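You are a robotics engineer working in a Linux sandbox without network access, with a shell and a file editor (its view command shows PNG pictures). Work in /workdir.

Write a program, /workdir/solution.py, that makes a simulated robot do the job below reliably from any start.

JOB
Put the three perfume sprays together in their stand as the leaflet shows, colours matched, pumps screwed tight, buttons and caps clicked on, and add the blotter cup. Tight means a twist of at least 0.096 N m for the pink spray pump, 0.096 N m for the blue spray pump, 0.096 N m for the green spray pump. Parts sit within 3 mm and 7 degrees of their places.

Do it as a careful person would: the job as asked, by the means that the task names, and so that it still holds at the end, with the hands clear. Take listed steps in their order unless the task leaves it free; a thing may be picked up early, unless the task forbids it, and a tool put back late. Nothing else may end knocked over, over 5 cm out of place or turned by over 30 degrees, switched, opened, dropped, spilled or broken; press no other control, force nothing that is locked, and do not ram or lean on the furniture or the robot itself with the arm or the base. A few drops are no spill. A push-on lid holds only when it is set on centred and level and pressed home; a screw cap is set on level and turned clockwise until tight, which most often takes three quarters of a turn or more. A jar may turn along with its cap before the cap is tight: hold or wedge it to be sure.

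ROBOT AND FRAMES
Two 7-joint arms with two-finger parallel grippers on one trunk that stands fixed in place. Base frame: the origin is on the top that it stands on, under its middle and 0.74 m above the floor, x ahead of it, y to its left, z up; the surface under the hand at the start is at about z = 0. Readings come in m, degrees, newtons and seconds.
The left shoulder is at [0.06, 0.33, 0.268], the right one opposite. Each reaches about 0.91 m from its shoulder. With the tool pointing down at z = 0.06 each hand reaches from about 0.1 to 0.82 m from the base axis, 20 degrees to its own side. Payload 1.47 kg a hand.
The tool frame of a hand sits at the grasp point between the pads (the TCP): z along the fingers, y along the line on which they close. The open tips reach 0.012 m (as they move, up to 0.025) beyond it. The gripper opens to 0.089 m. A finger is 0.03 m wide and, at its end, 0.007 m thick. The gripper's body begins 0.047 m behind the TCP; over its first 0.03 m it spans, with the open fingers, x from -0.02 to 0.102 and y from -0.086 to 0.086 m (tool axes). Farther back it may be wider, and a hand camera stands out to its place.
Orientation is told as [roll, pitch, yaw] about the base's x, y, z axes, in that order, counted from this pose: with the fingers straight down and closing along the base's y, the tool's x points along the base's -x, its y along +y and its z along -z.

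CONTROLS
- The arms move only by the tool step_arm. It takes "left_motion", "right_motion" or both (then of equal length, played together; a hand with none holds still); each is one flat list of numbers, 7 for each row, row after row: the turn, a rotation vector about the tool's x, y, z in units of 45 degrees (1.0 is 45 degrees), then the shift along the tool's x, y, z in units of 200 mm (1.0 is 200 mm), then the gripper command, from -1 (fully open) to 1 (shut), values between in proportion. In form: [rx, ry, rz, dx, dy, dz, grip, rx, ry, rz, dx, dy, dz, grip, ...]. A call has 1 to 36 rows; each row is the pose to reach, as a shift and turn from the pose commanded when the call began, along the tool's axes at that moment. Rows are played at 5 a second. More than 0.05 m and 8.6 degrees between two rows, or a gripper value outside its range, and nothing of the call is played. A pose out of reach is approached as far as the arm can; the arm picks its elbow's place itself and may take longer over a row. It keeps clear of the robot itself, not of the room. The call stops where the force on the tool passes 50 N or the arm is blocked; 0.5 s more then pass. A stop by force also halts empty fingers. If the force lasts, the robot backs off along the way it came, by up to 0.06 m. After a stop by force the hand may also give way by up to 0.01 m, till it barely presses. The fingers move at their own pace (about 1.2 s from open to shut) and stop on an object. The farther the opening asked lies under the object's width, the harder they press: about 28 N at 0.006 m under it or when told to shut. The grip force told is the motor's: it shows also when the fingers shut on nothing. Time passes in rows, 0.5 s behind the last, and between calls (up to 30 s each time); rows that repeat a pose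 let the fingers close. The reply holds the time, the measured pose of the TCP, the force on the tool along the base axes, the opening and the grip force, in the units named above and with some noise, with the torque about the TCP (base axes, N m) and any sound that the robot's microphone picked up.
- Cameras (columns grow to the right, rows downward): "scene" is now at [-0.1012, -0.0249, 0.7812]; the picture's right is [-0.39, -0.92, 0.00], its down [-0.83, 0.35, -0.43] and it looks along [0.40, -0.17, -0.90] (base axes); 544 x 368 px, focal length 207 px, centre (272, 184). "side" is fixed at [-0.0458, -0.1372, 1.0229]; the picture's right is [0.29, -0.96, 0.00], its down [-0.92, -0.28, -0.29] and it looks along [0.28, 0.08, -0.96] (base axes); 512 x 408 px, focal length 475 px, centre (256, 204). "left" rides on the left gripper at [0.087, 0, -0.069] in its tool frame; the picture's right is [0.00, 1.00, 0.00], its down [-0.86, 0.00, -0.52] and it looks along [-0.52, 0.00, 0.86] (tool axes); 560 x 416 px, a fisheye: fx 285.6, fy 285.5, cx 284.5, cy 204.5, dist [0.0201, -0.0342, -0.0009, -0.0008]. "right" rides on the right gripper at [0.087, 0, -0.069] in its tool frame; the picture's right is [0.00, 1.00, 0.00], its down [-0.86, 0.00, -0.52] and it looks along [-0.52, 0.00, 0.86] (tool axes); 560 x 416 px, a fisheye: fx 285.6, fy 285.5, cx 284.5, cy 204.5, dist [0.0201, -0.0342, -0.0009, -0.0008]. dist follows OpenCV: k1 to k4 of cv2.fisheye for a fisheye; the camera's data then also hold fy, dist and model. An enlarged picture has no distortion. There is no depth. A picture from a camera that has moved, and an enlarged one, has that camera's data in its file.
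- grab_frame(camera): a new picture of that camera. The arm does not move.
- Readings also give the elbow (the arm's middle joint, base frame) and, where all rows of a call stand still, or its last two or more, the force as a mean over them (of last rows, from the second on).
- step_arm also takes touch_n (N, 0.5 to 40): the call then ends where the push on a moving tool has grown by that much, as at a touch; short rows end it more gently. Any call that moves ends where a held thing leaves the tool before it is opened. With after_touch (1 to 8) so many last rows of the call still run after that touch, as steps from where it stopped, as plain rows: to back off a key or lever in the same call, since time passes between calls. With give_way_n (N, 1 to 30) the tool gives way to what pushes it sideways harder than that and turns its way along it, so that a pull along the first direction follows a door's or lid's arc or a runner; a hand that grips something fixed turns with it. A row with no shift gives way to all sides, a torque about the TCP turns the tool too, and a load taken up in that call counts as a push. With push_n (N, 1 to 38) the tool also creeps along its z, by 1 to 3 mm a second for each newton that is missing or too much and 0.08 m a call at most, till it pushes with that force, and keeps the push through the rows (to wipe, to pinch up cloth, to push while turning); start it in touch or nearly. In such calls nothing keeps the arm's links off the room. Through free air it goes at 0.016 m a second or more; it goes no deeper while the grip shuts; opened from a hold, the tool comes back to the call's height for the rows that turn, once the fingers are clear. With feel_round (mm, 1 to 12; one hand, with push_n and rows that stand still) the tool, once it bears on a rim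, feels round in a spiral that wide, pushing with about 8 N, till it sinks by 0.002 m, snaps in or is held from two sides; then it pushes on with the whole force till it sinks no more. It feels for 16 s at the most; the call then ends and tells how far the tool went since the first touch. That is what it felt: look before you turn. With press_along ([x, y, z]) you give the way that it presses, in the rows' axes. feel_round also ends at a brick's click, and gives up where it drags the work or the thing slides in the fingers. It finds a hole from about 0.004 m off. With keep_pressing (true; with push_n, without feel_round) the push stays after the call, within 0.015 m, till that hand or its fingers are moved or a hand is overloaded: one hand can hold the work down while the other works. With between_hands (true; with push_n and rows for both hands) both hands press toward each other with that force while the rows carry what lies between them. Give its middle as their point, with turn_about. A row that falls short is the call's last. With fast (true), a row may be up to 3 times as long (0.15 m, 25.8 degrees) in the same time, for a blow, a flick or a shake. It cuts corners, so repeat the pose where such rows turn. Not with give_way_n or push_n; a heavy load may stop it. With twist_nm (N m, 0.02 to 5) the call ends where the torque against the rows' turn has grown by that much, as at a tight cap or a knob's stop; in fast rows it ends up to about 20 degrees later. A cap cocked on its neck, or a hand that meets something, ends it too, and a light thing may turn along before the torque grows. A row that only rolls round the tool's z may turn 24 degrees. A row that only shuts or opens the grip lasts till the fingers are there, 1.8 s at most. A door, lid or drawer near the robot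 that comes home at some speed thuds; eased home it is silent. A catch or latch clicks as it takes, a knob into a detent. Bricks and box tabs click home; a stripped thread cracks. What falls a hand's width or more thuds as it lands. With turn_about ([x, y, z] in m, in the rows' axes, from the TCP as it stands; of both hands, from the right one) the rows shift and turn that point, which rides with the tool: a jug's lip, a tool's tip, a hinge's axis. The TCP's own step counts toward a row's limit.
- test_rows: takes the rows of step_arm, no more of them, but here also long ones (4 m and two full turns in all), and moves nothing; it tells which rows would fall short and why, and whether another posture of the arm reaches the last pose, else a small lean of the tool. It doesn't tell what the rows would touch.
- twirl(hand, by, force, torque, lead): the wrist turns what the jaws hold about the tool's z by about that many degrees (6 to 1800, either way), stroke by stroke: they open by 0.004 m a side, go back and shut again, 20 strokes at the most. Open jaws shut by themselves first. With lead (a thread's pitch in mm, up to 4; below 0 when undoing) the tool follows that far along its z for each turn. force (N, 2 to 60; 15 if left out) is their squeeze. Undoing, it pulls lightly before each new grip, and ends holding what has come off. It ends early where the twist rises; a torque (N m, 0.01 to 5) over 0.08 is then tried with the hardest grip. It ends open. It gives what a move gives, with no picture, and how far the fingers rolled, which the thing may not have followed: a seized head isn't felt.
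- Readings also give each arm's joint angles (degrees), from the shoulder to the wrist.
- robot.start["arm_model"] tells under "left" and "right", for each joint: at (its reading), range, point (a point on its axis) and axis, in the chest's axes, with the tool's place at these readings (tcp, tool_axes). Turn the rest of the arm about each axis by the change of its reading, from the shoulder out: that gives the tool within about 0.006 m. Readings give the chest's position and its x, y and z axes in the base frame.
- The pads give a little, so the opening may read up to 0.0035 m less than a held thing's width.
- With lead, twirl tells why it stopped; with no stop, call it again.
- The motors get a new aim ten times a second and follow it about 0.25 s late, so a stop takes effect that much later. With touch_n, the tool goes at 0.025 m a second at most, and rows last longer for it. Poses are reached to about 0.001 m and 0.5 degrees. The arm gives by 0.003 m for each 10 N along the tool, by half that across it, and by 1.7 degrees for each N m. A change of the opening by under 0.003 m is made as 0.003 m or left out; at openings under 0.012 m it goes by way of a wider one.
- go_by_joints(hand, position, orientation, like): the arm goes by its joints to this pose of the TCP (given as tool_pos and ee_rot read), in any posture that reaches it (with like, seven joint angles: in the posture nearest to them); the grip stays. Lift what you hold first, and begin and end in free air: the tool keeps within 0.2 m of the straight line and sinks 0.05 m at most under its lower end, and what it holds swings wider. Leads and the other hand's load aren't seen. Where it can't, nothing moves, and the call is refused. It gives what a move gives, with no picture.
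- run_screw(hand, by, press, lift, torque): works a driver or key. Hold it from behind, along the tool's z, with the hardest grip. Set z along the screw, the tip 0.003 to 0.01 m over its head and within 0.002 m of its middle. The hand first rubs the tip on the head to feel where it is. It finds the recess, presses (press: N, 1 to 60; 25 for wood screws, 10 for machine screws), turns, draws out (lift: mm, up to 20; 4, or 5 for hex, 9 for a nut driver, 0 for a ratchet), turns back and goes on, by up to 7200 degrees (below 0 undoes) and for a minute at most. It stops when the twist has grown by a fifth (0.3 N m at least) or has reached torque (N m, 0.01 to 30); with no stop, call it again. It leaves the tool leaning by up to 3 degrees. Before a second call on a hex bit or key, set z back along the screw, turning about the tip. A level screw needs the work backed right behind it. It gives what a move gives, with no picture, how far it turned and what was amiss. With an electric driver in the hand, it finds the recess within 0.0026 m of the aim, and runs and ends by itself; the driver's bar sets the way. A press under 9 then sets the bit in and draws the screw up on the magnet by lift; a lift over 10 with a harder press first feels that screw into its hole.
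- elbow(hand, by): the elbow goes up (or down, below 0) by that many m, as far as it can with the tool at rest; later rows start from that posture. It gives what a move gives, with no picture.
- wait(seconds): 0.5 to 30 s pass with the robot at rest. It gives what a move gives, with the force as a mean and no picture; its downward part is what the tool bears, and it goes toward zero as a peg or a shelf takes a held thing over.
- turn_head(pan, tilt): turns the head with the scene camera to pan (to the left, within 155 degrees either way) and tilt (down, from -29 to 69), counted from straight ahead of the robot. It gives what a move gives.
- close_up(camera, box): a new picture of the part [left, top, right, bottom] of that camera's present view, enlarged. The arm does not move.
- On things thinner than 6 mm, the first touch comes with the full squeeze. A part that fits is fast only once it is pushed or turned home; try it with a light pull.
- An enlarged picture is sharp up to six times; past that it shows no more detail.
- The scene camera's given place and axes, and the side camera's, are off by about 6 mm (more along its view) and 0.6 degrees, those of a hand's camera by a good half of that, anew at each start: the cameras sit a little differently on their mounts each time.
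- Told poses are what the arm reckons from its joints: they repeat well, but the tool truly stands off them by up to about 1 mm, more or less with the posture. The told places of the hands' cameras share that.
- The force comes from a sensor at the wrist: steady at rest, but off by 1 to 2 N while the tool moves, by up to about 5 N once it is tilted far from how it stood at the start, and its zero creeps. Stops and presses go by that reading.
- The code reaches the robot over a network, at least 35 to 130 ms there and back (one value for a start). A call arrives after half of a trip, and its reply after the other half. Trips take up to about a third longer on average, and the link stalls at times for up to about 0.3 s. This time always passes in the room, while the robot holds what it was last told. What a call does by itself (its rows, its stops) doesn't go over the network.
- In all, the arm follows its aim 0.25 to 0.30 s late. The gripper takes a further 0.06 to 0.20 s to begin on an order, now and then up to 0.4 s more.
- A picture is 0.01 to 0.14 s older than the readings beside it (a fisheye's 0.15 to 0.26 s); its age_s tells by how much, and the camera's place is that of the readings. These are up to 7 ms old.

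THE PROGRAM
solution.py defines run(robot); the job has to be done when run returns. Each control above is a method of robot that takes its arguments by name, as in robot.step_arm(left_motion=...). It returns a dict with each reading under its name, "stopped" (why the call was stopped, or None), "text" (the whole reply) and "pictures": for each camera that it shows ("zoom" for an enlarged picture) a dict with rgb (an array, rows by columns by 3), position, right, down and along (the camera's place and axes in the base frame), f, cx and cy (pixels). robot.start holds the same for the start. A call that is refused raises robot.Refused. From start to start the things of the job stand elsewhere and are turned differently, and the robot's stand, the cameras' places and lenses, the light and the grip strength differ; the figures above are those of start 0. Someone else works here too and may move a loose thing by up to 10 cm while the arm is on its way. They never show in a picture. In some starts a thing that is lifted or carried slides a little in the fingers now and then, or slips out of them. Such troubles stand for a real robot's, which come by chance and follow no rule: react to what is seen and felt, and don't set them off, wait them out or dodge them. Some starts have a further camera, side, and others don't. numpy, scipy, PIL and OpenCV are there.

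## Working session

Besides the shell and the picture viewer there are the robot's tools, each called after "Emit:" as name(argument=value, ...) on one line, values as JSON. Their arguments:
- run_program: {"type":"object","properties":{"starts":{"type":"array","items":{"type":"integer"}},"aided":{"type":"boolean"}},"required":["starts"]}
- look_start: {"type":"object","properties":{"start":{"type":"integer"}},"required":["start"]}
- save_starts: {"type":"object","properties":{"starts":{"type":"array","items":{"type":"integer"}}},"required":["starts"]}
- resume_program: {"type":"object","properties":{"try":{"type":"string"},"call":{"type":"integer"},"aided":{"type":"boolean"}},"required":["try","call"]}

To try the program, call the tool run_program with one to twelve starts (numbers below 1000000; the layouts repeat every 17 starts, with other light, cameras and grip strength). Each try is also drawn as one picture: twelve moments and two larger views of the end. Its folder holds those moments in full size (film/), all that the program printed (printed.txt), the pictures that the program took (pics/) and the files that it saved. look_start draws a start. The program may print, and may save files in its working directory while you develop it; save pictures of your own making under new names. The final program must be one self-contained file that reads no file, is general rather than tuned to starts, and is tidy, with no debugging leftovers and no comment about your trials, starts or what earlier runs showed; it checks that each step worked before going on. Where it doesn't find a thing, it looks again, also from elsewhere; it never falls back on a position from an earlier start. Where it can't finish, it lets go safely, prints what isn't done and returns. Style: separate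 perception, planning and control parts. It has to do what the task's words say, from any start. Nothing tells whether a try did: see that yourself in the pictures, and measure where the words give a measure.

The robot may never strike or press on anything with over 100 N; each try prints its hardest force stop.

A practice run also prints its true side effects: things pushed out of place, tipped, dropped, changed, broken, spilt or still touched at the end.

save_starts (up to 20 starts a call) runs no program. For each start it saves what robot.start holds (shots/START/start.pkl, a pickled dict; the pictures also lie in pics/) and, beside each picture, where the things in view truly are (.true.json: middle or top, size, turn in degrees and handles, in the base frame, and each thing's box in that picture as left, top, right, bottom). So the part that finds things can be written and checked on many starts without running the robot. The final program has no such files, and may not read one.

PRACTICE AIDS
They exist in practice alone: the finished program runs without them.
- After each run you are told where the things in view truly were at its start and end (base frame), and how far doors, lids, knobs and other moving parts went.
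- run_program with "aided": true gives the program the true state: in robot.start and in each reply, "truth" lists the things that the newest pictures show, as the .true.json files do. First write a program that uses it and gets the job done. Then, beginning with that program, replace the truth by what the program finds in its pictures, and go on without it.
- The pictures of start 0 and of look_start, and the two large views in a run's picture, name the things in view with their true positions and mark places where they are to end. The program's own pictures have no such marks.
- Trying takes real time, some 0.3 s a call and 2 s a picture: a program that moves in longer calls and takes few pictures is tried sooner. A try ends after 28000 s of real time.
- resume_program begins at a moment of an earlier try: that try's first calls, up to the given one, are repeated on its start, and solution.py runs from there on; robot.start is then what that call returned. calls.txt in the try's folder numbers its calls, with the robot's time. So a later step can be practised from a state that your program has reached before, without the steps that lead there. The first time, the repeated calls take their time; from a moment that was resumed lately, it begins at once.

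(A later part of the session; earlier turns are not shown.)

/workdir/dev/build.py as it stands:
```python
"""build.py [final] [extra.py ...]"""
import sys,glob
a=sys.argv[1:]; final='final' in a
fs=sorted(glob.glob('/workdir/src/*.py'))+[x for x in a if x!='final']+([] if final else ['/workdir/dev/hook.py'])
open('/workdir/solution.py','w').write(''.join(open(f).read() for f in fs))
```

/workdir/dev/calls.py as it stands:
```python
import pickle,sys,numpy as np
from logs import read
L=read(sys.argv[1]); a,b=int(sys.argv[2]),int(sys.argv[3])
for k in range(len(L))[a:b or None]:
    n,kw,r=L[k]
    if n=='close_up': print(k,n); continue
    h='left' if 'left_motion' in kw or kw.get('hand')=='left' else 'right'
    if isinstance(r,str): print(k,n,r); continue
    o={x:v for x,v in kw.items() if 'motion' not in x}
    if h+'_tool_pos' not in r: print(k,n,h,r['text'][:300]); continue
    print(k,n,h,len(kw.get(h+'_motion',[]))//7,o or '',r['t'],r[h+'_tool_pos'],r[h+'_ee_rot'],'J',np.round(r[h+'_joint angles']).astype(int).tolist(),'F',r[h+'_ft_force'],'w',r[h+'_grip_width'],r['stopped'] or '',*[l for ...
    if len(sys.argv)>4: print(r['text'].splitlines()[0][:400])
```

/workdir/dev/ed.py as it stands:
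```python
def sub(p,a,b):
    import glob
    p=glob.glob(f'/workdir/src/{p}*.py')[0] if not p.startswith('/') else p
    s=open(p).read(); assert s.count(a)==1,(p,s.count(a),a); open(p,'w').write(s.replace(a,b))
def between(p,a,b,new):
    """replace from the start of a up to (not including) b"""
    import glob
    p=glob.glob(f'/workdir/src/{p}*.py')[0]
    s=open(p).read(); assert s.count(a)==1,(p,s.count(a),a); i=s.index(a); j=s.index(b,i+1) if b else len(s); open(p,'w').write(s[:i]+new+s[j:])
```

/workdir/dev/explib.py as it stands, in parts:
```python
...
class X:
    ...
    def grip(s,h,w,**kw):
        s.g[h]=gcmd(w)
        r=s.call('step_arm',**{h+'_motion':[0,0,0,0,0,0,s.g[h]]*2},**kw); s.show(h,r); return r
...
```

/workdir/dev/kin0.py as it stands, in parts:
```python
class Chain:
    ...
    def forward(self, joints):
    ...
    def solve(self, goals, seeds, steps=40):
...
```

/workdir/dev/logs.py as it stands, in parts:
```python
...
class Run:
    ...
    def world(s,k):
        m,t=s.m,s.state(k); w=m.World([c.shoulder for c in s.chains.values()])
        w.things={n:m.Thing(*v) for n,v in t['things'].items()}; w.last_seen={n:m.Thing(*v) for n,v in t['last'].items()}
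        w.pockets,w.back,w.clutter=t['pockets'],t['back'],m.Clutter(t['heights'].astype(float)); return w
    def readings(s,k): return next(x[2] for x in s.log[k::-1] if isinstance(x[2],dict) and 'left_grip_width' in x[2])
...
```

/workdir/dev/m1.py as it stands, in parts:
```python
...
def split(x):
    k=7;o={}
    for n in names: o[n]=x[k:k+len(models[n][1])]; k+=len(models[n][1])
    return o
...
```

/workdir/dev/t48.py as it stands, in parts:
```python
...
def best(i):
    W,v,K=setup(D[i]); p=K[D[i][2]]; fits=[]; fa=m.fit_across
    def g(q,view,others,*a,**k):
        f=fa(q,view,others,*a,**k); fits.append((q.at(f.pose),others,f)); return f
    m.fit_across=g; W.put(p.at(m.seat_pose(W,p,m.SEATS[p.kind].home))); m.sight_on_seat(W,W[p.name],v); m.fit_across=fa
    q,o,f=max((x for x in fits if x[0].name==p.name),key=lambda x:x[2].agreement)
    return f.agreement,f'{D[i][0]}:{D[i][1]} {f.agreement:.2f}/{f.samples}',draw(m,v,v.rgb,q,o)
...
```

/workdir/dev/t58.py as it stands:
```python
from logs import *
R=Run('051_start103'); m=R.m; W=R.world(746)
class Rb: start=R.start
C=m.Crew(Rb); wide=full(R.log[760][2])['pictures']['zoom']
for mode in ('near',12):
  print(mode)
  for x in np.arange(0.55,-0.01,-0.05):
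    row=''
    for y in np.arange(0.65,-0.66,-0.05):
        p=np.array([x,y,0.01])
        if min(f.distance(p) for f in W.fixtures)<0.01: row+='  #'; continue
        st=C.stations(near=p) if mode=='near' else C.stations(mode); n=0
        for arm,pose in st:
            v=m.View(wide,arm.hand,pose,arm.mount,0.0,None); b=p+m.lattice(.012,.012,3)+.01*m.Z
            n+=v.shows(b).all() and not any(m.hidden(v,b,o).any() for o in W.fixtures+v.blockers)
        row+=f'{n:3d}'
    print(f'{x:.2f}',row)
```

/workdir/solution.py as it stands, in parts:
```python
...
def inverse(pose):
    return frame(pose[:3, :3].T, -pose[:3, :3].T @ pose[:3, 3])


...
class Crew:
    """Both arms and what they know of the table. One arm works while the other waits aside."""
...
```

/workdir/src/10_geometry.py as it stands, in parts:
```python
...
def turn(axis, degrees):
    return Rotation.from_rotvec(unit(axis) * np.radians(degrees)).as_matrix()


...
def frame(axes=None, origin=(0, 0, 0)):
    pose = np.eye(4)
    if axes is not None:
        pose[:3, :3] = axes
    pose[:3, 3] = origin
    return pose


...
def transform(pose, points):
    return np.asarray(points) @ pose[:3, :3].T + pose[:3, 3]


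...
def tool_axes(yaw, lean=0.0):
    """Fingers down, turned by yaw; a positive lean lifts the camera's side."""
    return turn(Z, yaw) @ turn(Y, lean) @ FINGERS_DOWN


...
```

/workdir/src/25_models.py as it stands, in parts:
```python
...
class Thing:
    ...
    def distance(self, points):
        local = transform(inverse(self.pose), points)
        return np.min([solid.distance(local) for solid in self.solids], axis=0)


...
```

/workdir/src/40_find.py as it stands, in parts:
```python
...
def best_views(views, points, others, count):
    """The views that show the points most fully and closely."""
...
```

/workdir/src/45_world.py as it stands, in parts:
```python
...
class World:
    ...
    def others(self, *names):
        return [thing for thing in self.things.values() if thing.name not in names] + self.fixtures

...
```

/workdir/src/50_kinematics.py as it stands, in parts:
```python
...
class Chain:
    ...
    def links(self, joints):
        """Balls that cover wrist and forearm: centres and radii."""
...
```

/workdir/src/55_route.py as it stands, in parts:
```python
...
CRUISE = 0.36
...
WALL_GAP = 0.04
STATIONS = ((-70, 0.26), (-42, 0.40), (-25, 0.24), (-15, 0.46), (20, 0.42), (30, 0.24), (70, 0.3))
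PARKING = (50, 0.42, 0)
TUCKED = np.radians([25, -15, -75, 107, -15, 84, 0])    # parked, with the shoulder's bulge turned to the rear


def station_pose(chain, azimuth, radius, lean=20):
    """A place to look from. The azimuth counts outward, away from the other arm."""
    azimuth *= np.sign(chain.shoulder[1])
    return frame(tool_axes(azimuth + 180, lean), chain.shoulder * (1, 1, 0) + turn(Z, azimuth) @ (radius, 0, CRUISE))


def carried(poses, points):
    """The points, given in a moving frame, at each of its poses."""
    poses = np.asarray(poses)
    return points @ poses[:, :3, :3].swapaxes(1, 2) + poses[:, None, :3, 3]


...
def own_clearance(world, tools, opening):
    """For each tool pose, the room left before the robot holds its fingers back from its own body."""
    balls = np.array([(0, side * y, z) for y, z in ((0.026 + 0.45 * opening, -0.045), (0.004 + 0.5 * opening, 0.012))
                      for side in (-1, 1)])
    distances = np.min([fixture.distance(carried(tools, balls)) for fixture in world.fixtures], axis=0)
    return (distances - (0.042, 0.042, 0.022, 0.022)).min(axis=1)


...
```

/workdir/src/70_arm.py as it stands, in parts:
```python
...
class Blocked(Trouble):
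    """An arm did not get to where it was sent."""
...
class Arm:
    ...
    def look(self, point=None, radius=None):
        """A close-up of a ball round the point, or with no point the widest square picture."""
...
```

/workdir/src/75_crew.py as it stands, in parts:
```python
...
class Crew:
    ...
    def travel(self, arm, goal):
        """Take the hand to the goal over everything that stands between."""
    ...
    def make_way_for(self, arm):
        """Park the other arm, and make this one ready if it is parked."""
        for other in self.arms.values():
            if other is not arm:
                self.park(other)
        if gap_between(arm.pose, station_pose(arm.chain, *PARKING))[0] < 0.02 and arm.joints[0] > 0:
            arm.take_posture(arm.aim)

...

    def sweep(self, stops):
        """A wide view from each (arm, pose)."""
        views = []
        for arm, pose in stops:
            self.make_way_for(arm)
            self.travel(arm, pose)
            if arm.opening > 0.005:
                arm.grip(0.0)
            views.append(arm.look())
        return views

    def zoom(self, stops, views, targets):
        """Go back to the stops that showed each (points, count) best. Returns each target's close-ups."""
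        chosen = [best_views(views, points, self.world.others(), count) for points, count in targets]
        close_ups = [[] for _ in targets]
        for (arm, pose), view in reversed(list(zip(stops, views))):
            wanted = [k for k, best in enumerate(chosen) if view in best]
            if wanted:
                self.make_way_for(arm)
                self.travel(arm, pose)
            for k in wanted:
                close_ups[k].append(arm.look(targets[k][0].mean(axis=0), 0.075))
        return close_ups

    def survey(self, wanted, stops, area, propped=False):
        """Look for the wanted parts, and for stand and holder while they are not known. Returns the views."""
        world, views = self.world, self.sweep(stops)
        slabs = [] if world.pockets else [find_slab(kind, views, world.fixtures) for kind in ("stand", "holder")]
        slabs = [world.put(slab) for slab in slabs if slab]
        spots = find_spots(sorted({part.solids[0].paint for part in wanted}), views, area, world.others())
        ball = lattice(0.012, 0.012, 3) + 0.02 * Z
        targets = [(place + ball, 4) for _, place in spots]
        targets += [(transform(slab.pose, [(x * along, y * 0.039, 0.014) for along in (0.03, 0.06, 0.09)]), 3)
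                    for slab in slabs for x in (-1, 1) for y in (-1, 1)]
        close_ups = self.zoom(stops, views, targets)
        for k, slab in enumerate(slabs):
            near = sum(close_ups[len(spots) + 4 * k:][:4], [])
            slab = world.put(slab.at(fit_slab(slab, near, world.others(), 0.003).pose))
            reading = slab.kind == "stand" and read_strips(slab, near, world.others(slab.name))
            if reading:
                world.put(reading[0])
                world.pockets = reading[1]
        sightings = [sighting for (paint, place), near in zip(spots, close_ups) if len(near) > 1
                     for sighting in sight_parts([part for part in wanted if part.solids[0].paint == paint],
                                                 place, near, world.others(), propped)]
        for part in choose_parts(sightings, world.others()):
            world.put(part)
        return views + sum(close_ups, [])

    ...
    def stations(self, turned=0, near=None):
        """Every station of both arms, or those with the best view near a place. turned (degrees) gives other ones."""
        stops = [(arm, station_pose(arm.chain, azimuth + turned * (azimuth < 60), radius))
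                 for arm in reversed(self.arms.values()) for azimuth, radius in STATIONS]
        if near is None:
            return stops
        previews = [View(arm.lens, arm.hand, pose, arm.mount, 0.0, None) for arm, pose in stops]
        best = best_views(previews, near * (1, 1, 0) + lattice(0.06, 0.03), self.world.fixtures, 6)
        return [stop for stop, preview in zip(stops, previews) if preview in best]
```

```bash
cd /workdir && export PYTHONPATH=dev:$PYTHONPATH OMP_NUM_THREADS=1; python3 - <<'E'
from ed import *
sub('55','''STATIONS = ((-70, 0.26), (-42, 0.40), (-25, 0.24), (-15, 0.46), (20, 0.42), (30, 0.24), (70, 0.3))
''','''STATIONS = ((-70, 0.26), (-42, 0.40), (-25, 0.24), (-15, 0.46), (20, 0.42),
            (-10, 0.22, 0, 90), (10, 0.22, 0, -90), (30, 0.24), (70, 0.3))
''')
between('55','def station_pose','def carried','''def station_pose(chain, azimuth, radius, lean=20, twist=0):
    """A place to look from. The azimuth and the hand's twist count outward, away from the other arm."""
    side = np.sign(chain.shoulder[1])
    return frame(tool_axes(side * (azimuth + twist) + 180, lean),
                 chain.shoulder * (1, 1, 0) + turn(Z, side * azimuth) @ (radius, 0, CRUISE))


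''')
sub('75','''azimuth + turned * (azimuth < 60), radius))
                 for arm in reversed(self.arms.values()) for azimuth, radius in STATIONS]''','''azimuth + turned * (azimuth < 60), *rest))
                 for arm in reversed(self.arms.values()) for azimuth, *rest in STATIONS]''')
E
grep -n "def station_pose" -A10 src/55_route.py; python3 dev/build.py dev/spy.py; cat >> dev/t58.py <<'E'
for t in (0,12,-12):
  for arm,p in C.stations(t)[5:7]+C.stations(t)[14:16]:
    j,ok=arm.chain.solve([p]); print(arm.hand,np.degrees(j[0]).round(),ok,m.own_clearance(W,[p],0).round(3),min(f.distance(m.transform(p,m.BODY_SKIN)).min() for f in W.fixtures).round(3))
E
python3 dev/t58.py
```

```text
16:def station_pose(chain, azimuth, radius, lean=20, twist=0):
17-    """A place to look from. The azimuth and the hand's twist count outward, away from the other arm."""
18-    side = np.sign(chain.shoulder[1])
19-    return frame(tool_axes(side * (azimuth + twist) + 180, lean),
20-                 chain.shoulder * (1, 1, 0) + turn(Z, side * azimuth) @ (radius, 0, CRUISE))
21-
22-
23-def carried(poses, points):
24-    """The points, given in a moving frame, at each of its poses."""
25-    poses = np.asarray(poses)
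26-    return points @ poses[:, :3, :3].swapaxes(1, 2) + poses[:, None, :3, 3]
near
0.55   4  4  5  6  6  6  6  6  6  6  6  6  6  6  6  6  6  6  6  6  6  6  6  6  6  5  4
0.50   4  6  6  6  6  6  6  6  6  6  6  6  6  6  6  6  6  6  6  6  6  6  6  6  6  6  4
0.45   6  6  6  6  6  6  6  6  6  6  6  6  6  6  6  6  6  6  6  6  6  6  6  6  6  6  6
0.40   6  6  6  6  6  6  6  6  6  6  6  6  6  6  6  6  6  6  6  6  6  6  6  6  6  6  6
0.35   6  6  6  6  6  6  6  6  6  6  6  6  6  6  6  6  6  6  6  6  6  6  6  6  6  6  6
0.30   6  6  6  6  6  6  6  6  6  6  6  6  6  6  6  6  6  6  6  6  6  6  6  6  6  6  6
0.25   5  5  6  5  4  6  6  6  6  6  6  6  6  6  6  6  6  5  6  6  6  6  4  5  6  5  5
0.20   4  4  5  4  4  4  5  5  5  6  6  6  6  6  6  6  6  5  5  5  5  4  4  4  5  4  4
0.15   5  5  5  3  3  3  2  3  3  5  6  6  6  6  6  6  6  4  3  3  2  3  3  3  5  5  4
0.10   5  5  2  2  2  2  #  #  3  5  6  6  6  6  6  6  5  4  3  #  #  2  2  2  3  5  5
0.05   5  4  3  2  3  #  #  #  1  4  6  6  5  #  5  6  6  4  2  #  #  #  3  2  3  4  5
-0.00   4  4  3  3  1  0  #  #  2  4  6  6  #  #  #  6  6  3  2  #  #  0  2  3  3  4  4
12
0.55   8  8  9  9  9 10 10 10  9 12 12 13 14 14 15 14 12 12  9 10 10 10  9  9  9  8  8
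0.50   8  8  9  9  9 10 10 10  9 11 13 14 14 14 14 14 13 12  9 10 10 10  9  9  9  8  8
0.45   8  8  9  9  9 10 10  9 10 12 13 14 15 14 15 14 13 12  9  9 10 10  9  9  9  8  8
0.40   8  8  9  9  9 10  9  9 10 13 14 14 13 14 14 14 14 13 10  9  9 10  9  9  9  8  8
0.35   8  8  9  8  9  9  9  9 13 13 14 13 12 12 12 13 14 13 13  9  9  9  9  8  9  8  8
0.30   8  8  9  8  7  7  8 12 11 12 12 11 12 12 12 11 12 12 12 12  8  7  7  8  9  8  8
0.25   7  8  9  7  6  7  7  8  8  9 11 11 10 11 10 11 10  9  8  9  9  8  6  7  9  8  7
0.20   5  6  6  5  5  6  6  6  8  9 10 10 11 11 11 10  8  9  7  6  7  5  5  5  6  6  5
0.15   5  5  6  4  3  3  3  5  5  8  8  8 11 10 11  8  8  8  5  4  3  3  3  4  6  5  5
0.10   5  5  5  4  2  2  #  #  5  8  9  9  9  8  9  9  9  8  5  #  #  2  2  4  5  5  5
0.05   5  5  3  3  3  #  #  #  3  6  8  8  5  #  6  8  8  6  3  #  #  #  3  3  3  5  5
-0.00   5  4  3  4  3  0  #  #  2  6  7  5  #  #  #  5  7  6  3  #  #  0  3  4  3  4  5
right [ 10. -50.  -0. 134.   0.  95.  90.] [ True] [0.094] 0.116
right [-10. -50.  -0. 134.   0.  95. -90.] [ True] [0.094] 0.116
left [ 10. -50.   0. 134.  -0.  95.  90.] [ True] [0.094] 0.116
left [-10. -50.  -0. 134.  -0.  95. -90.] [ True] [0.094] 0.116
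right [ -2. -50.  -0. 134.   0.  95.  90.] [ True] [0.094] 0.116
right [-22. -50.  -0. 134.   0.  95. -90.] [ True] [0.094] 0.116
left [ -2. -50.   0. 134.  -0.  95.  90.] [ True] [0.094] 0.116
left [-22. -50.  -0. 134.  -0.  95. -90.] [ True] [0.094] 0.116
right [ 22. -50.  -0. 134.   0.  95.  90.] [ True] [0.094] 0.116
right [  2. -50.  -0. 134.   0.  95. -90.] [ True] [0.094] 0.116
left [ 22. -50.   0. 134.  -0.  95.  90.] [ True] [0.094] 0.116
left [  2. -50.  -0. 134.  -0.  95. -90.] [ True] [0.094] 0.116
```

```bash
cd /workdir && export PYTHONPATH=dev:$PYTHONPATH OMP_NUM_THREADS=1; python3 - <<'E'
from ed import *
between('75','    def sweep','    def survey','''    def sweep(self, stops):
        """A wide view from each (arm, pose) that can be reached."""
        views = []
        for arm, pose in stops:
            with contextlib.suppress(Blocked):
                self.make_way_for(arm)
                self.travel(arm, pose)
                if arm.opening > 0.005:
                    arm.grip(0.0)
                views.append(arm.look())
        return views

    def zoom(self, views, targets):
        """Go back to where the views showed each (points, count) best. Returns each target's close-ups."""
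        chosen = [best_views(views, points, self.world.others(), count) for points, count in targets]
        close_ups = [[] for _ in targets]
        for view in reversed(views):
            arm, wanted = self.arms[view.hand], [k for k, best in enumerate(chosen) if view in best]
            with contextlib.suppress(Blocked):
                if wanted:
                    self.make_way_for(arm)
                    self.travel(arm, view.tool)
                for k in wanted:
                    close_ups[k].append(arm.look(targets[k][0].mean(axis=0), 0.075))
        return close_ups

''')
sub('75','self.zoom(stops, views, targets)','self.zoom(views, targets)')
sub('75','''        world, views = self.world, self.sweep(stops)
''','''        world, views = self.world, self.sweep(stops)
        if not views:
            raise Blocked("no place to look from can be reached")
''')
E
cat > dev/t59.py <<'E'
import sys,glob
from logs import *
for d in sorted(sum([glob.glob(f'runs/{a}_start*') for a in sys.argv[1:]],[])):
    R=Run(d); m=R.m; W=R.world(300); out=[]
    for h in m.HANDS:
        ks=[k for k,(n,kw,r) in enumerate(R.log) if isinstance(r,dict) and h+'_joint angles' in r]
        J=np.radians([R.log[k][2][h+'_joint angles'] for k in ks]); E=np.array([R.log[k][2][h+'_elbow'] for k in ks])
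        c,r=R.chains[h].links(J); c=np.concatenate([c[:,3:],E[:,None]],1); r=np.append(r[3:],0.07)
        D=np.minimum(W.clutter.distance(c.reshape(-1,3)).reshape(c.shape[:2]),W.back-c[...,0])-r; D[c[...,0]<0.13]=1; i,j=np.unravel_index(D.argmin(),D.shape); z=E[:,2].argmin()
        out.append(f'{h[0]} min {D.min()*1000:.0f} call {ks[i]} ball {j} at {c[i,j].round(2)} J3 {np.degrees(J[i,2]):.0f}; low elbow {E[z].round(2)}')
    print(d[5:],' | '.join(out))
E
python3 dev/t59.py 047 048 049 051
```

```text
047_start19 l min 70 call 920 ball 1 at [ 0.41 -0.    0.29] J3 37; low elbow [0.13 0.04 0.31] | r min 62 call 543 ball 0 at [0.39 0.05 0.19] J3 47; low elbow [ 0.24 -0.11  0.34]
047_start20 l min 102 call 300 ball 1 at [0.25 0.63 0.61] J3 -56; low elbow [0.14 0.04 0.31] | r min 78 call 497 ball 0 at [ 0.42 -0.01  0.28] J3 28; low elbow [ 0.21 -0.08  0.33]
047_start23 l min 83 call 425 ball 1 at [ 0.42 -0.02  0.33] J3 67; low elbow [0.23 0.11 0.38] | r min 93 call 376 ball 0 at [0.43 0.02 0.33] J3 39; low elbow [ 0.25 -0.14  0.4 ]
047_start35 l min 37 call 329 ball 8 at [0.25 0.53 0.38] J3 95; low elbow [0.2  0.09 0.37] | r min 129 call 641 ball 0 at [0.37 0.01 0.28] J3 39; low elbow [-0.19 -0.4   0.41]
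048_start26 l min 58 call 662 ball 1 at [ 0.43 -0.1   0.27] J3 35; low elbow [0.21 0.1  0.37] | r min 75 call 460 ball 0 at [ 0.42 -0.07  0.33] J3 73; low elbow [ 0.29 -0.18  0.39]
048_start27 l min 86 call 874 ball 1 at [0.43 0.1  0.28] J3 67; low elbow [0.29 0.15 0.29] | r min 92 call 431 ball 3 at [ 0.38 -0.17  0.27] J3 65; low elbow [ 0.17 -0.05  0.28]
048_start30 l min -69 call 316 ball 8 at [0.15 0.61 0.25] J3 104; low elbow [0.14 0.61 0.23] | r min 32 call 717 ball 0 at [0.54 0.05 0.28] J3 34; low elbow [ 0.25 -0.12  0.35]
048_start31 l min 96 call 540 ball 0 at [ 0.18 -0.3   0.2 ] J3 -28; low elbow [0.12 0.04 0.25] | r min 42 call 758 ball 0 at [0.44 0.09 0.28] J3 50; low elbow [ 0.05 -0.04  0.34]
049_start24 l min 70 call 304 ball 1 at [ 0.42 -0.11  0.29] J3 56; low elbow [0.22 0.11 0.39] | r min 48 call 561 ball 0 at [ 0.44 -0.18  0.25] J3 80; low elbow [ 0.28 -0.14  0.34]
049_start32 l min 102 call 429 ball 1 at [0.25 0.63 0.61] J3 -56; low elbow [0.23 0.1  0.37] | r min 75 call 638 ball 0 at [0.41 0.08 0.28] J3 32; low elbow [ 0.16 -0.06  0.34]
049_start33 l min 102 call 554 ball 1 at [0.25 0.63 0.61] J3 -56; low elbow [-0.18  0.43  0.41] | r min 58 call 455 ball 0 at [0.45 0.09 0.32] J3 80; low elbow [ 0.09 -0.63  0.28]
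049_start41 l min 71 call 288 ball 1 at [ 0.43 -0.11  0.29] J3 57; low elbow [0.22 0.11 0.39] | r min 49 call 473 ball 0 at [ 0.44 -0.18  0.25] J3 80; low elbow [ 0.33 -0.22  0.33]
051_start101 l min 102 call 410 ball 1 at [0.25 0.63 0.61] J3 -56; low elbow [0.13 0.06 0.38] | r min 63 call 356 ball 0 at [0.45 0.09 0.32] J3 71; low elbow [ 0.23 -0.1   0.36]
051_start102 l min 4 call 620 ball 1 at [ 0.47 -0.13  0.26] J3 20; low elbow [0.2  0.08 0.33] | r min -49 call 552 ball 1 at [ 0.5  -0.02  0.13] J3 41; low elbow [ 0.35 -0.36  0.2 ]
051_start103 l min 71 call 237 ball 1 at [ 0.42 -0.13  0.27] J3 35; low elbow [0.2  0.08 0.35] | r min 126 call 640 ball 0 at [0.37 0.01 0.28] J3 40; low elbow [ 0.29 -0.48  0.38]
051_start104 l min 84 call 734 ball 1 at [ 0.4  -0.03  0.28] J3 42; low elbow [0.13 0.04 0.31] | r min 19 call 378 ball 0 at [0.43 0.03 0.13] J3 75; low elbow [ 0.34 -0.25  0.23]
```

```bash
cd /workdir && export PYTHONPATH=dev:$PYTHONPATH OMP_NUM_THREADS=1; python3 dev/calls.py 051_start102 516 572 | grep -v "close_up\|test_rows" | cut -c1-150; grep -E "^\[5[4-6].\] PLAN" runs/051_start102/dev.txt; cat > dev/t60.py <<'E'
from logs import *
R=Run(sys.argv[1]); m=R.m; W=R.world(300); h=sys.argv[2]; ch=R.chains[h]
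for k in map(int,sys.argv[3:]):
    r=R.readings(k); J=np.radians([r[h+'_joint angles']]); P=ch.forward(J)[0]; Jm=ch.solve(P)[0]
    for j in (J,Jm):
        c,rad=ch.links(j); print(k,np.degrees(j).round(),'elbow',ch.forward(j)[2][0,3].round(2),'wrist',c[0,3:5].round(3).tolist(),((W.clutter.distance(c[0])-rad)*1000).round())
E
python3 dev/t60.py 051_start102 right 552;  python3 dev/t60.py 048_start30 left 316
```

```text
516 step_arm right 7 {'touch_n': 4.0} 620.0 [0.2645, 0.0539, 0.0978] [-0.4, 0.0, -165.9] J [-38, -33, 98, 132, 44, 52, 16] F [0.4, -0.2, 0.0] w 0.038 
518 twirl right 0 {'hand': 'right', 'by': 1500, 'force': 20, 'torque': 0.18, 'lead': 2.0} 681.9 [0.2651, 0.0542, 0.0932] [-0.8, 0.3, 124.0] J [-37, -4
519 twirl right 0 {'hand': 'right', 'by': 1500, 'force': 20, 'torque': 0.18, 'lead': 2.0} 705.9 [0.2644, 0.0535, 0.093] [0.2, 0.6, -118.2] J [-43, -22
520 step_arm right 2  706.9 [0.2644, 0.0535, 0.093] [0.2, 0.6, -118.2] J [-43, -22, 104, 134, 31, 44, -22] F [0.3, -0.4, -0.1] w 0.0383 
521 step_arm right 7  708.9 [0.2638, 0.053, 0.1525] [0.2, 0.6, -118.2] J [-26, -19, 85, 131, 24, 53, -18] F [0.2, -0.2, -0.1] w 0.0389 
526 step_arm right 20  743.4 [0.1767, 0.0326, 0.1479] [-0.2, 0.3, 149.7] J [-10, -49, 74, 138, 51, 69, 63] F [0.3, -0.2, -0.1] w 0.0383 
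527 step_arm right 9  745.8 [0.1591, 0.0259, 0.0865] [0.0, -0.1, 129.3] J [-12, -53, 84, 143, 62, 65, 80] F [0.2, -0.3, 0.0] w 0.0383 
529 step_arm right 11 {'touch_n': 4.0} 748.9 [0.1601, 0.0265, 0.0467] [0.0, -0.1, 129.3] J [-16, -53, 93, 144, 68, 60, 78] F [0.1, -0.3, 0.1] w 0.0389
531 step_arm right 7 {'touch_n': 4.0} 751.3 [0.1602, 0.0264, 0.0271] [0.0, -0.1, 129.3] J [-19, -54, 97, 143, 72, 58, 76] F [0.0, -0.1, 0.2] w 0.0383 
533 step_arm right 2  753.3 [0.1602, 0.0264, 0.0271] [0.0, -0.1, 128.8] J [-19, -54, 97, 143, 72, 58, 76] F [0.1, -0.1, 0.2] w 0.0235 
535 step_arm right 7  755.6 [0.1602, 0.0271, 0.0864] [0.0, -0.1, 128.8] J [-12, -53, 84, 143, 62, 64, 81] F [0.1, -0.4, -0.2] w 0.0235 
538 step_arm right 20  760.6 [0.2331, 0.1525, 0.086] [-0.6, -0.5, -134.7] J [-51, -41, 113, 114, 47, 58, -7] F [0.4, -0.4, -0.1] w 0.0235 
539 step_arm right 18  764.8 [0.2997, 0.2253, 0.0761] [-0.2, 0.0, -59.9] J [-77, -47, 132, 91, 39, 60, -76] F [0.2, -0.3, 0.0] w 0.0235 
541 step_arm right 5  766.6 [0.3002, 0.2252, 0.0526] [0.2, -0.4, -59.9] J [-77, -50, 133, 91, 41, 58, -77] F [0.1, -0.3, -0.1] w 0.0235 
542 step_arm right 3  767.8 [0.2994, 0.2251, 0.0527] [0.2, -0.4, -59.9] J [-77, -49, 133, 91, 41, 58, -77] F [0.2, -0.3, -0.1] w 0.0235 
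543 step_arm right 3  769.0 [0.2995, 0.2259, 0.0523] [-0.3, -0.1, -59.9] J [-78, -50, 133, 91, 41, 58, -77] F [0.2, -0.4, -0.2] w 0.0235 
544 step_arm right 11 {'touch_n': 3.0} 771.8 [0.2997, 0.2259, 0.0268] [-0.2, -0.1, -59.9] J [-78, -52, 134, 91, 43, 56, -78] F [0.8, 0.0, 2.1] w 0.023
545 step_arm right 2  773.2 [0.2997, 0.2257, 0.0258] [-0.1, 0.0, -60.1] J [-78, -52, 134, 91, 43, 56, -78] F [0.3, -0.5, 0.2] w 0.0383 
546 step_arm right 7  775.3 [0.3001, 0.2252, 0.0862] [-0.1, 0.1, -60.1] J [-76, -47, 130, 91, 39, 62, -76] F [0.1, -0.4, 0.1] w 0.0383 
550 step_arm right 20  786.5 [0.1416, 0.0469, 0.3595] [64.9, 36.4, -21.4] J [-76, 61, 138, 163, -98, 9, 13] F [0.7, -0.6, 0.8] w 0.0383 
551 step_arm right 20  792.1 [0.3338, 0.1663, 0.1753] [-0.1, 60.1, -60.3] J [9, 54, 43, 83, -145, -49, 73] F [0.9, -0.9, 1.2] w 0.0383 
552 step_arm right 6  793.9 [0.3339, 0.1661, 0.058] [-0.1, 60.1, -60.3] J [10, 69, 41, 81, -147, -43, 62] F [0.8, -1.0, 1.4] w 0.0383 
554 step_arm right 11 {'touch_n': 4.0} 797.0 [0.3133, 0.1958, 0.0379] [-0.1, 60.1, -60.3] J [14, 72, 41, 79, -145, -40, 61] F [0.8, -0.9, 1.2] w 0.038
556 step_arm right 7 {'touch_n': 4.0} 799.3 [0.3046, 0.2105, 0.0286] [-0.1, 60.1, -60.3] J [16, 74, 40, 77, -144, -40, 61] F [0.8, -1.0, 1.2] w 0.0383
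558 step_arm right 2  801.3 [0.3045, 0.2104, 0.0285] [-0.1, 60.1, -60.3] J [16, 74, 40, 77, -144, -40, 61] F [0.8, -1.1, 1.2] w 0.0241 
560 step_arm right 7  803.9 [0.3043, 0.211, 0.0879] [-0.1, 60.1, -60.3] J [15, 66, 42, 80, -145, -41, 67] F [0.7, -1.0, 1.4] w 0.0241 
563 step_arm right 20  809.7 [0.5362, 0.2844, 0.3591] [47.2, 79.8, -82.9] J [-2, 68, 86, 89, -151, 36, 79] F [1.1, 0.0, -0.2] w 0.0241 
564 step_arm right 20  815.1 [0.3093, 0.0103, 0.3577] [3.0, -23.3, -154.9] J [-5, 61, 111, 79, -40, 126, 71] F [0.3, -0.6, 0.5] w 0.0241 
565 step_arm right 9  818.3 [0.2774, -0.0006, 0.1775] [0.1, -29.8, -150.8] J [-15, 79, 102, 106, -47, 110, 72] F [0.3, -0.6, 0.4] w 0.0241 
567 step_arm right 4  819.9 [0.2771, -0.0001, 0.1379] [0.1, -29.8, -150.8] J [-16, 82, 99, 109, -51, 107, 71] F [0.2, -0.9, 0.2] w 0.0241 
570 step_arm right 3  821.9 [0.2774, -0.001, 0.1324] [0.1, -29.8, -150.8] J [-16, 82, 98, 110, -52, 106, 71] F [0.2, -0.7, 0.2] w 0.0241 
571 step_arm right 16 {'touch_n': 3.0} 825.3 [0.2774, -0.0004, 0.0954] [0.2, -29.9, -150.8] J [-16, 84, 94, 111, -55, 104, 70] F [0.4, -0.6, 0.2] w 0.
[546] PLAN blue pump right 4.5 fam0/-30 w24 u-6 v3 to[ 0.264 -0.008  0.07 ] | c2.0 tilt60 cam120 o38 e1 l1 | c1.1 tilt30 cam29 o38 e1 l1 t 775.3
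552 [[  10.   69.   41.   81. -147.  -43.   62.]] elbow [ 0.34 -0.25  0.33] wrist [[0.513, 0.013, 0.169], [0.503, -0.017, 0.131]] [ 31.  21.  11. -47. -49. -44.  -9.  -1.  23.  46.  81.]
552 [[  44.   34.   -0.  115.   84.   58. -143.]] elbow [ 0.21 -0.19  0.48] wrist [[0.372, -0.033, 0.22], [0.399, 0.0, 0.246]] [ 31.  21.  11.  86.  69. 104. 133. 145. 145. 145. 145.]
316 [[-82.  97. 104. 142. -75. 116. -57.]] elbow [0.15 0.61 0.25] wrist [[0.36, 0.353, 0.339], [0.404, 0.377, 0.332]] [155. 155. 155. 150. 141. 123.  96.  52.  10. -32. -54.]
316 [[   4.   -7.    0.  150.   -8.   51. -110.]] elbow [0.08 0.33 0.57] wrist [[0.338, 0.286, 0.335], [0.347, 0.335, 0.34]] [155. 155. 155. 150. 150. 145. 145. 145. 145. 145. 145.]
```

```bash
cd /workdir && export PYTHONPATH=dev:$PYTHONPATH OMP_NUM_THREADS=1; cat > dev/t61.py <<'E'
import sys,glob
from logs import *
rows=[]
for d in sorted(sum([glob.glob(f'runs/{a}_start*') for a in sys.argv[1:]],[])):
    R=Run(d); m=R.m
    def dev(k,h):
        ch=R.chains[h]; J=np.radians([R.readings(k)[h+'_joint angles']]); P,_,pts=ch.forward(J); Jm=ch.solve(P)[0]; q=ch.forward(Jm)[2]
        return q[0,3,2]-pts[0,3,2],np.linalg.norm(q[0,3]-pts[0,3]),np.linalg.norm(q[0,5]-pts[0,5]),abs(np.degrees(J[0,2]))
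    for k,(n,kw,r) in enumerate(R.log[:-1]):
        if n=='test_rows' and R.log[k+1][0]=='step_arm':
            h=list(kw)[0].split('_')[0]; j=k+1
            while j+1<len(R.log) and R.log[j+1][0]=='step_arm' and h+'_motion' in R.log[j+1][1]: j+=1
            rows.append((*dev(k,h),*dev(j,h)))
            if rows[-1][6]>.075: print(d[5:],j,h,np.round(rows[-1],2),np.round(R.readings(j)[h+'_joint angles']))
A=np.array(rows); print(len(A))
for lo,hi in ((0,.05),(.05,.1),(.1,.15),(.15,.2),(.2,.3),(.3,1)):
    s=A[(A[:,1]>=lo)&(A[:,1]<hi)]; print(lo,hi,len(s),'sag0',np.median(s[:,0]).round(3),'J3',np.median(s[:,3]).round(),'end elbow',np.percentile(s[:,5],[50,90,100]).round(2),'end wrist',np.percentile(s[:,6],[50,90,99,100]).round(3))
E
python3 dev/t61.py 047 048 049 051
```

```text
047_start20 451 right [0.00e+00 2.00e-02 1.00e-02 1.09e+01 1.30e-01 2.40e-01 1.30e-01 5.18e+01] [ -7.  65.  52. 122. -43. -18. -34.]
047_start23 356 right [ 0.00e+00  0.00e+00  0.00e+00  1.50e+00 -2.00e-02  1.50e-01  1.40e-01
  3.81e+01] [  35.   44.   38.  110. -151.   34.  135.]
049_start24 557 right [6.000e-02 1.800e-01 4.000e-02 1.096e+02 1.700e-01 3.100e-01 8.000e-02
 8.910e+01] [-50.  68.  89. 130. -62.  65. -47.]
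049_start24 579 right [7.00e-02 1.50e-01 4.00e-02 6.27e+01 4.00e-02 2.20e-01 1.30e-01 5.86e+01] [  10.   59.   59.  112. -155.   39.  114.]
049_start32 395 right [0.00e+00 0.00e+00 0.00e+00 1.70e+00 1.00e-02 1.50e-01 1.40e-01 5.15e+01] [ 121.   52.  -52.  110.  175.   21. -132.]
049_start33 374 right [8.000e-02 3.400e-01 7.000e-02 1.576e+02 1.600e-01 4.100e-01 8.000e-02
 1.503e+02] [-155.   86.  150.  135.  -57.  115.   60.]
049_start33 377 right [1.600e-01 4.100e-01 8.000e-02 1.503e+02 1.500e-01 4.100e-01 8.000e-02
 1.503e+02] [-155.   86.  150.  135.  -57.  116.   60.]
049_start41 467 right [6.000e-02 1.900e-01 4.000e-02 1.096e+02 1.700e-01 3.100e-01 8.000e-02
 8.900e+01] [-50.  68.  89. 130. -62.  64. -47.]
049_start41 489 right [7.00e-02 1.50e-01 4.00e-02 6.25e+01 4.00e-02 2.30e-01 1.30e-01 5.92e+01] [  10.   60.   59.  112. -155.   39.  113.]
049_start41 496 right [4.00e-02 2.10e-01 1.30e-01 6.12e+01 6.00e-02 2.40e-01 1.20e-01 6.26e+01] [   6.   65.   63.  113. -156.   40.  108.]
051_start101 418 right [ 0.    0.    0.    1.7  -0.03  0.11  0.14 24.1 ] [  47.   50.   24.   91. -149.   23.  137.]
051_start102 340 right [2.00e-02 1.00e-01 3.00e-02 4.24e+01 2.80e-01 3.80e-01 1.10e-01 7.68e+01] [-26. 100.  77. 117. -61.  34. -54.]
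051_start102 552 right [4.000e-02 1.200e-01 3.000e-02 1.303e+02 1.500e-01 2.100e-01 1.500e-01
 4.100e+01] [  10.   69.   41.   81. -147.  -43.   62.]
051_start104 379 right [6.00e-02 1.40e-01 4.00e-02 6.13e+01 1.90e-01 2.80e-01 8.00e-02 7.49e+01] [ -4.  92.  75.  97. -40.  29. -64.]
1484
0 0.05 693 sag0 0.001 J3 6.0 end elbow [0.04 0.16 0.29] end wrist [0.01  0.035 0.048 0.143]
0.05 0.1 299 sag0 0.009 J3 38.0 end elbow [0.05 0.13 0.38] end wrist [0.014 0.029 0.058 0.107]
0.1 0.15 273 sag0 0.021 J3 33.0 end elbow [0.12 0.22 0.43] end wrist [0.028 0.045 0.096 0.148]
0.15 0.2 57 sag0 0.046 J3 59.0 end elbow [0.14 0.25 0.33] end wrist [0.032 0.054 0.076 0.076]
0.2 0.3 144 sag0 0.042 J3 22.0 end elbow [0.14 0.24 0.36] end wrist [0.031 0.05  0.069 0.123]
0.3 1 18 sag0 0.167 J3 109.0 end elbow [0.33 0.41 0.41] end wrist [0.061 0.075 0.076 0.076]
```

```bash
cd /workdir && export PYTHONPATH=dev:$PYTHONPATH OMP_NUM_THREADS=1
cp solution.py dev/before_ring.py; cat dev/t28.py; python3 - <<'E'
from logs import *
R=Run('051_start102'); m=R.m; ch=R.chains['right']; J=np.radians([R.readings(552)['right_joint angles']]); P,_,pts=ch.forward(J)
print(m.transform(m.inverse(P[0]),pts[0,3:]).round(3), m.transform(m.inverse(P[0]),ch.links(J)[0][0]).round(3))
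E
sed -n '20,40p' dev/replay.py
```

```text
"""plan for a part from a saved state: t28.py run call part"""
import sys,time
from logs import *
R=Run(sys.argv[1]); m=R.m
import os
if os.environ.get("NOTUBE"): m.GRIP_SITES["pump"].pop()
pass; W=R.world(int(sys.argv[2])); P=m.Planner(W,R.chains)
for name in sys.argv[3:]:
  P.forgive()
  for i in range(int(os.environ.get("N",3))):
    t=time.time(); r=P.transfer(W[name])
    if not r: print(name,'none',round(time.time()-t,1)); break
    g=r.grip; c=m.transform(m.inverse(g.pose),W[name].solids[0].centre)
    d=lambda h:f"c{h.cost:.1f} tilt{m.angle_between(h.tool[:3,2],-m.Z):.0f} cam{m.heading(h.tool[:3,0]):.0f} o{h.opening*1000:.0f} own{m.own_clearance(W,[h.tool],h.opening)[0]*1000:.0f}"
    print(name,r.hand,f"{r.cost:.1f} fam{g.family[0]}/{g.family[1]*15-165} w{g.width*1000:.0f} u{c[0]*1000:.0f} to{r.goal.pose[:3,3].round(3)} |",d(r.pick),'|',d(r.place),round(time.time()-t,1),'s')
    P.vetoes[r.hand].append(r.pick.tool)
[[ 0.06  -0.202 -0.451]
 [-0.036  0.067 -0.247]
 [-0.036  0.067 -0.247]
 [-0.     0.    -0.15 ]] [[-0.     0.    -0.2  ]
 [-0.     0.    -0.23 ]
 [-0.     0.    -0.26 ]
 [-0.014  0.079 -0.247]
 [-0.058  0.055 -0.247]
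 [-0.02   0.037 -0.283]
 [-0.004  0.006 -0.319]
 [ 0.013 -0.024 -0.356]
 [ 0.029 -0.054 -0.392]
 [ 0.045 -0.084 -0.428]
 [ 0.061 -0.115 -0.465]]
                s.k = near[-1] - 1
                s.last = s.log[min(near, key=lambda j: sum(abs(a - b) for a, b in zip(s.log[j][1]['box'], kw['box'])))][2]; return s.last
            while s.loose and n == 'close_up':
                s.k += 1; n, k, r = s.log[s.k]
            if n != name: raise End(f'diverged at {s.k}: {name} vs logged {n}')
            if isinstance(r, str): raise s.Refused(r)
            return r
        return call
def load(*extra):
    m = types.ModuleType('sol')
    for f in sorted(glob.glob('/workdir/src/*.py')) + list(extra):
        exec(compile(open(f).read(), f, 'exec'), m.__dict__)
    return m
```

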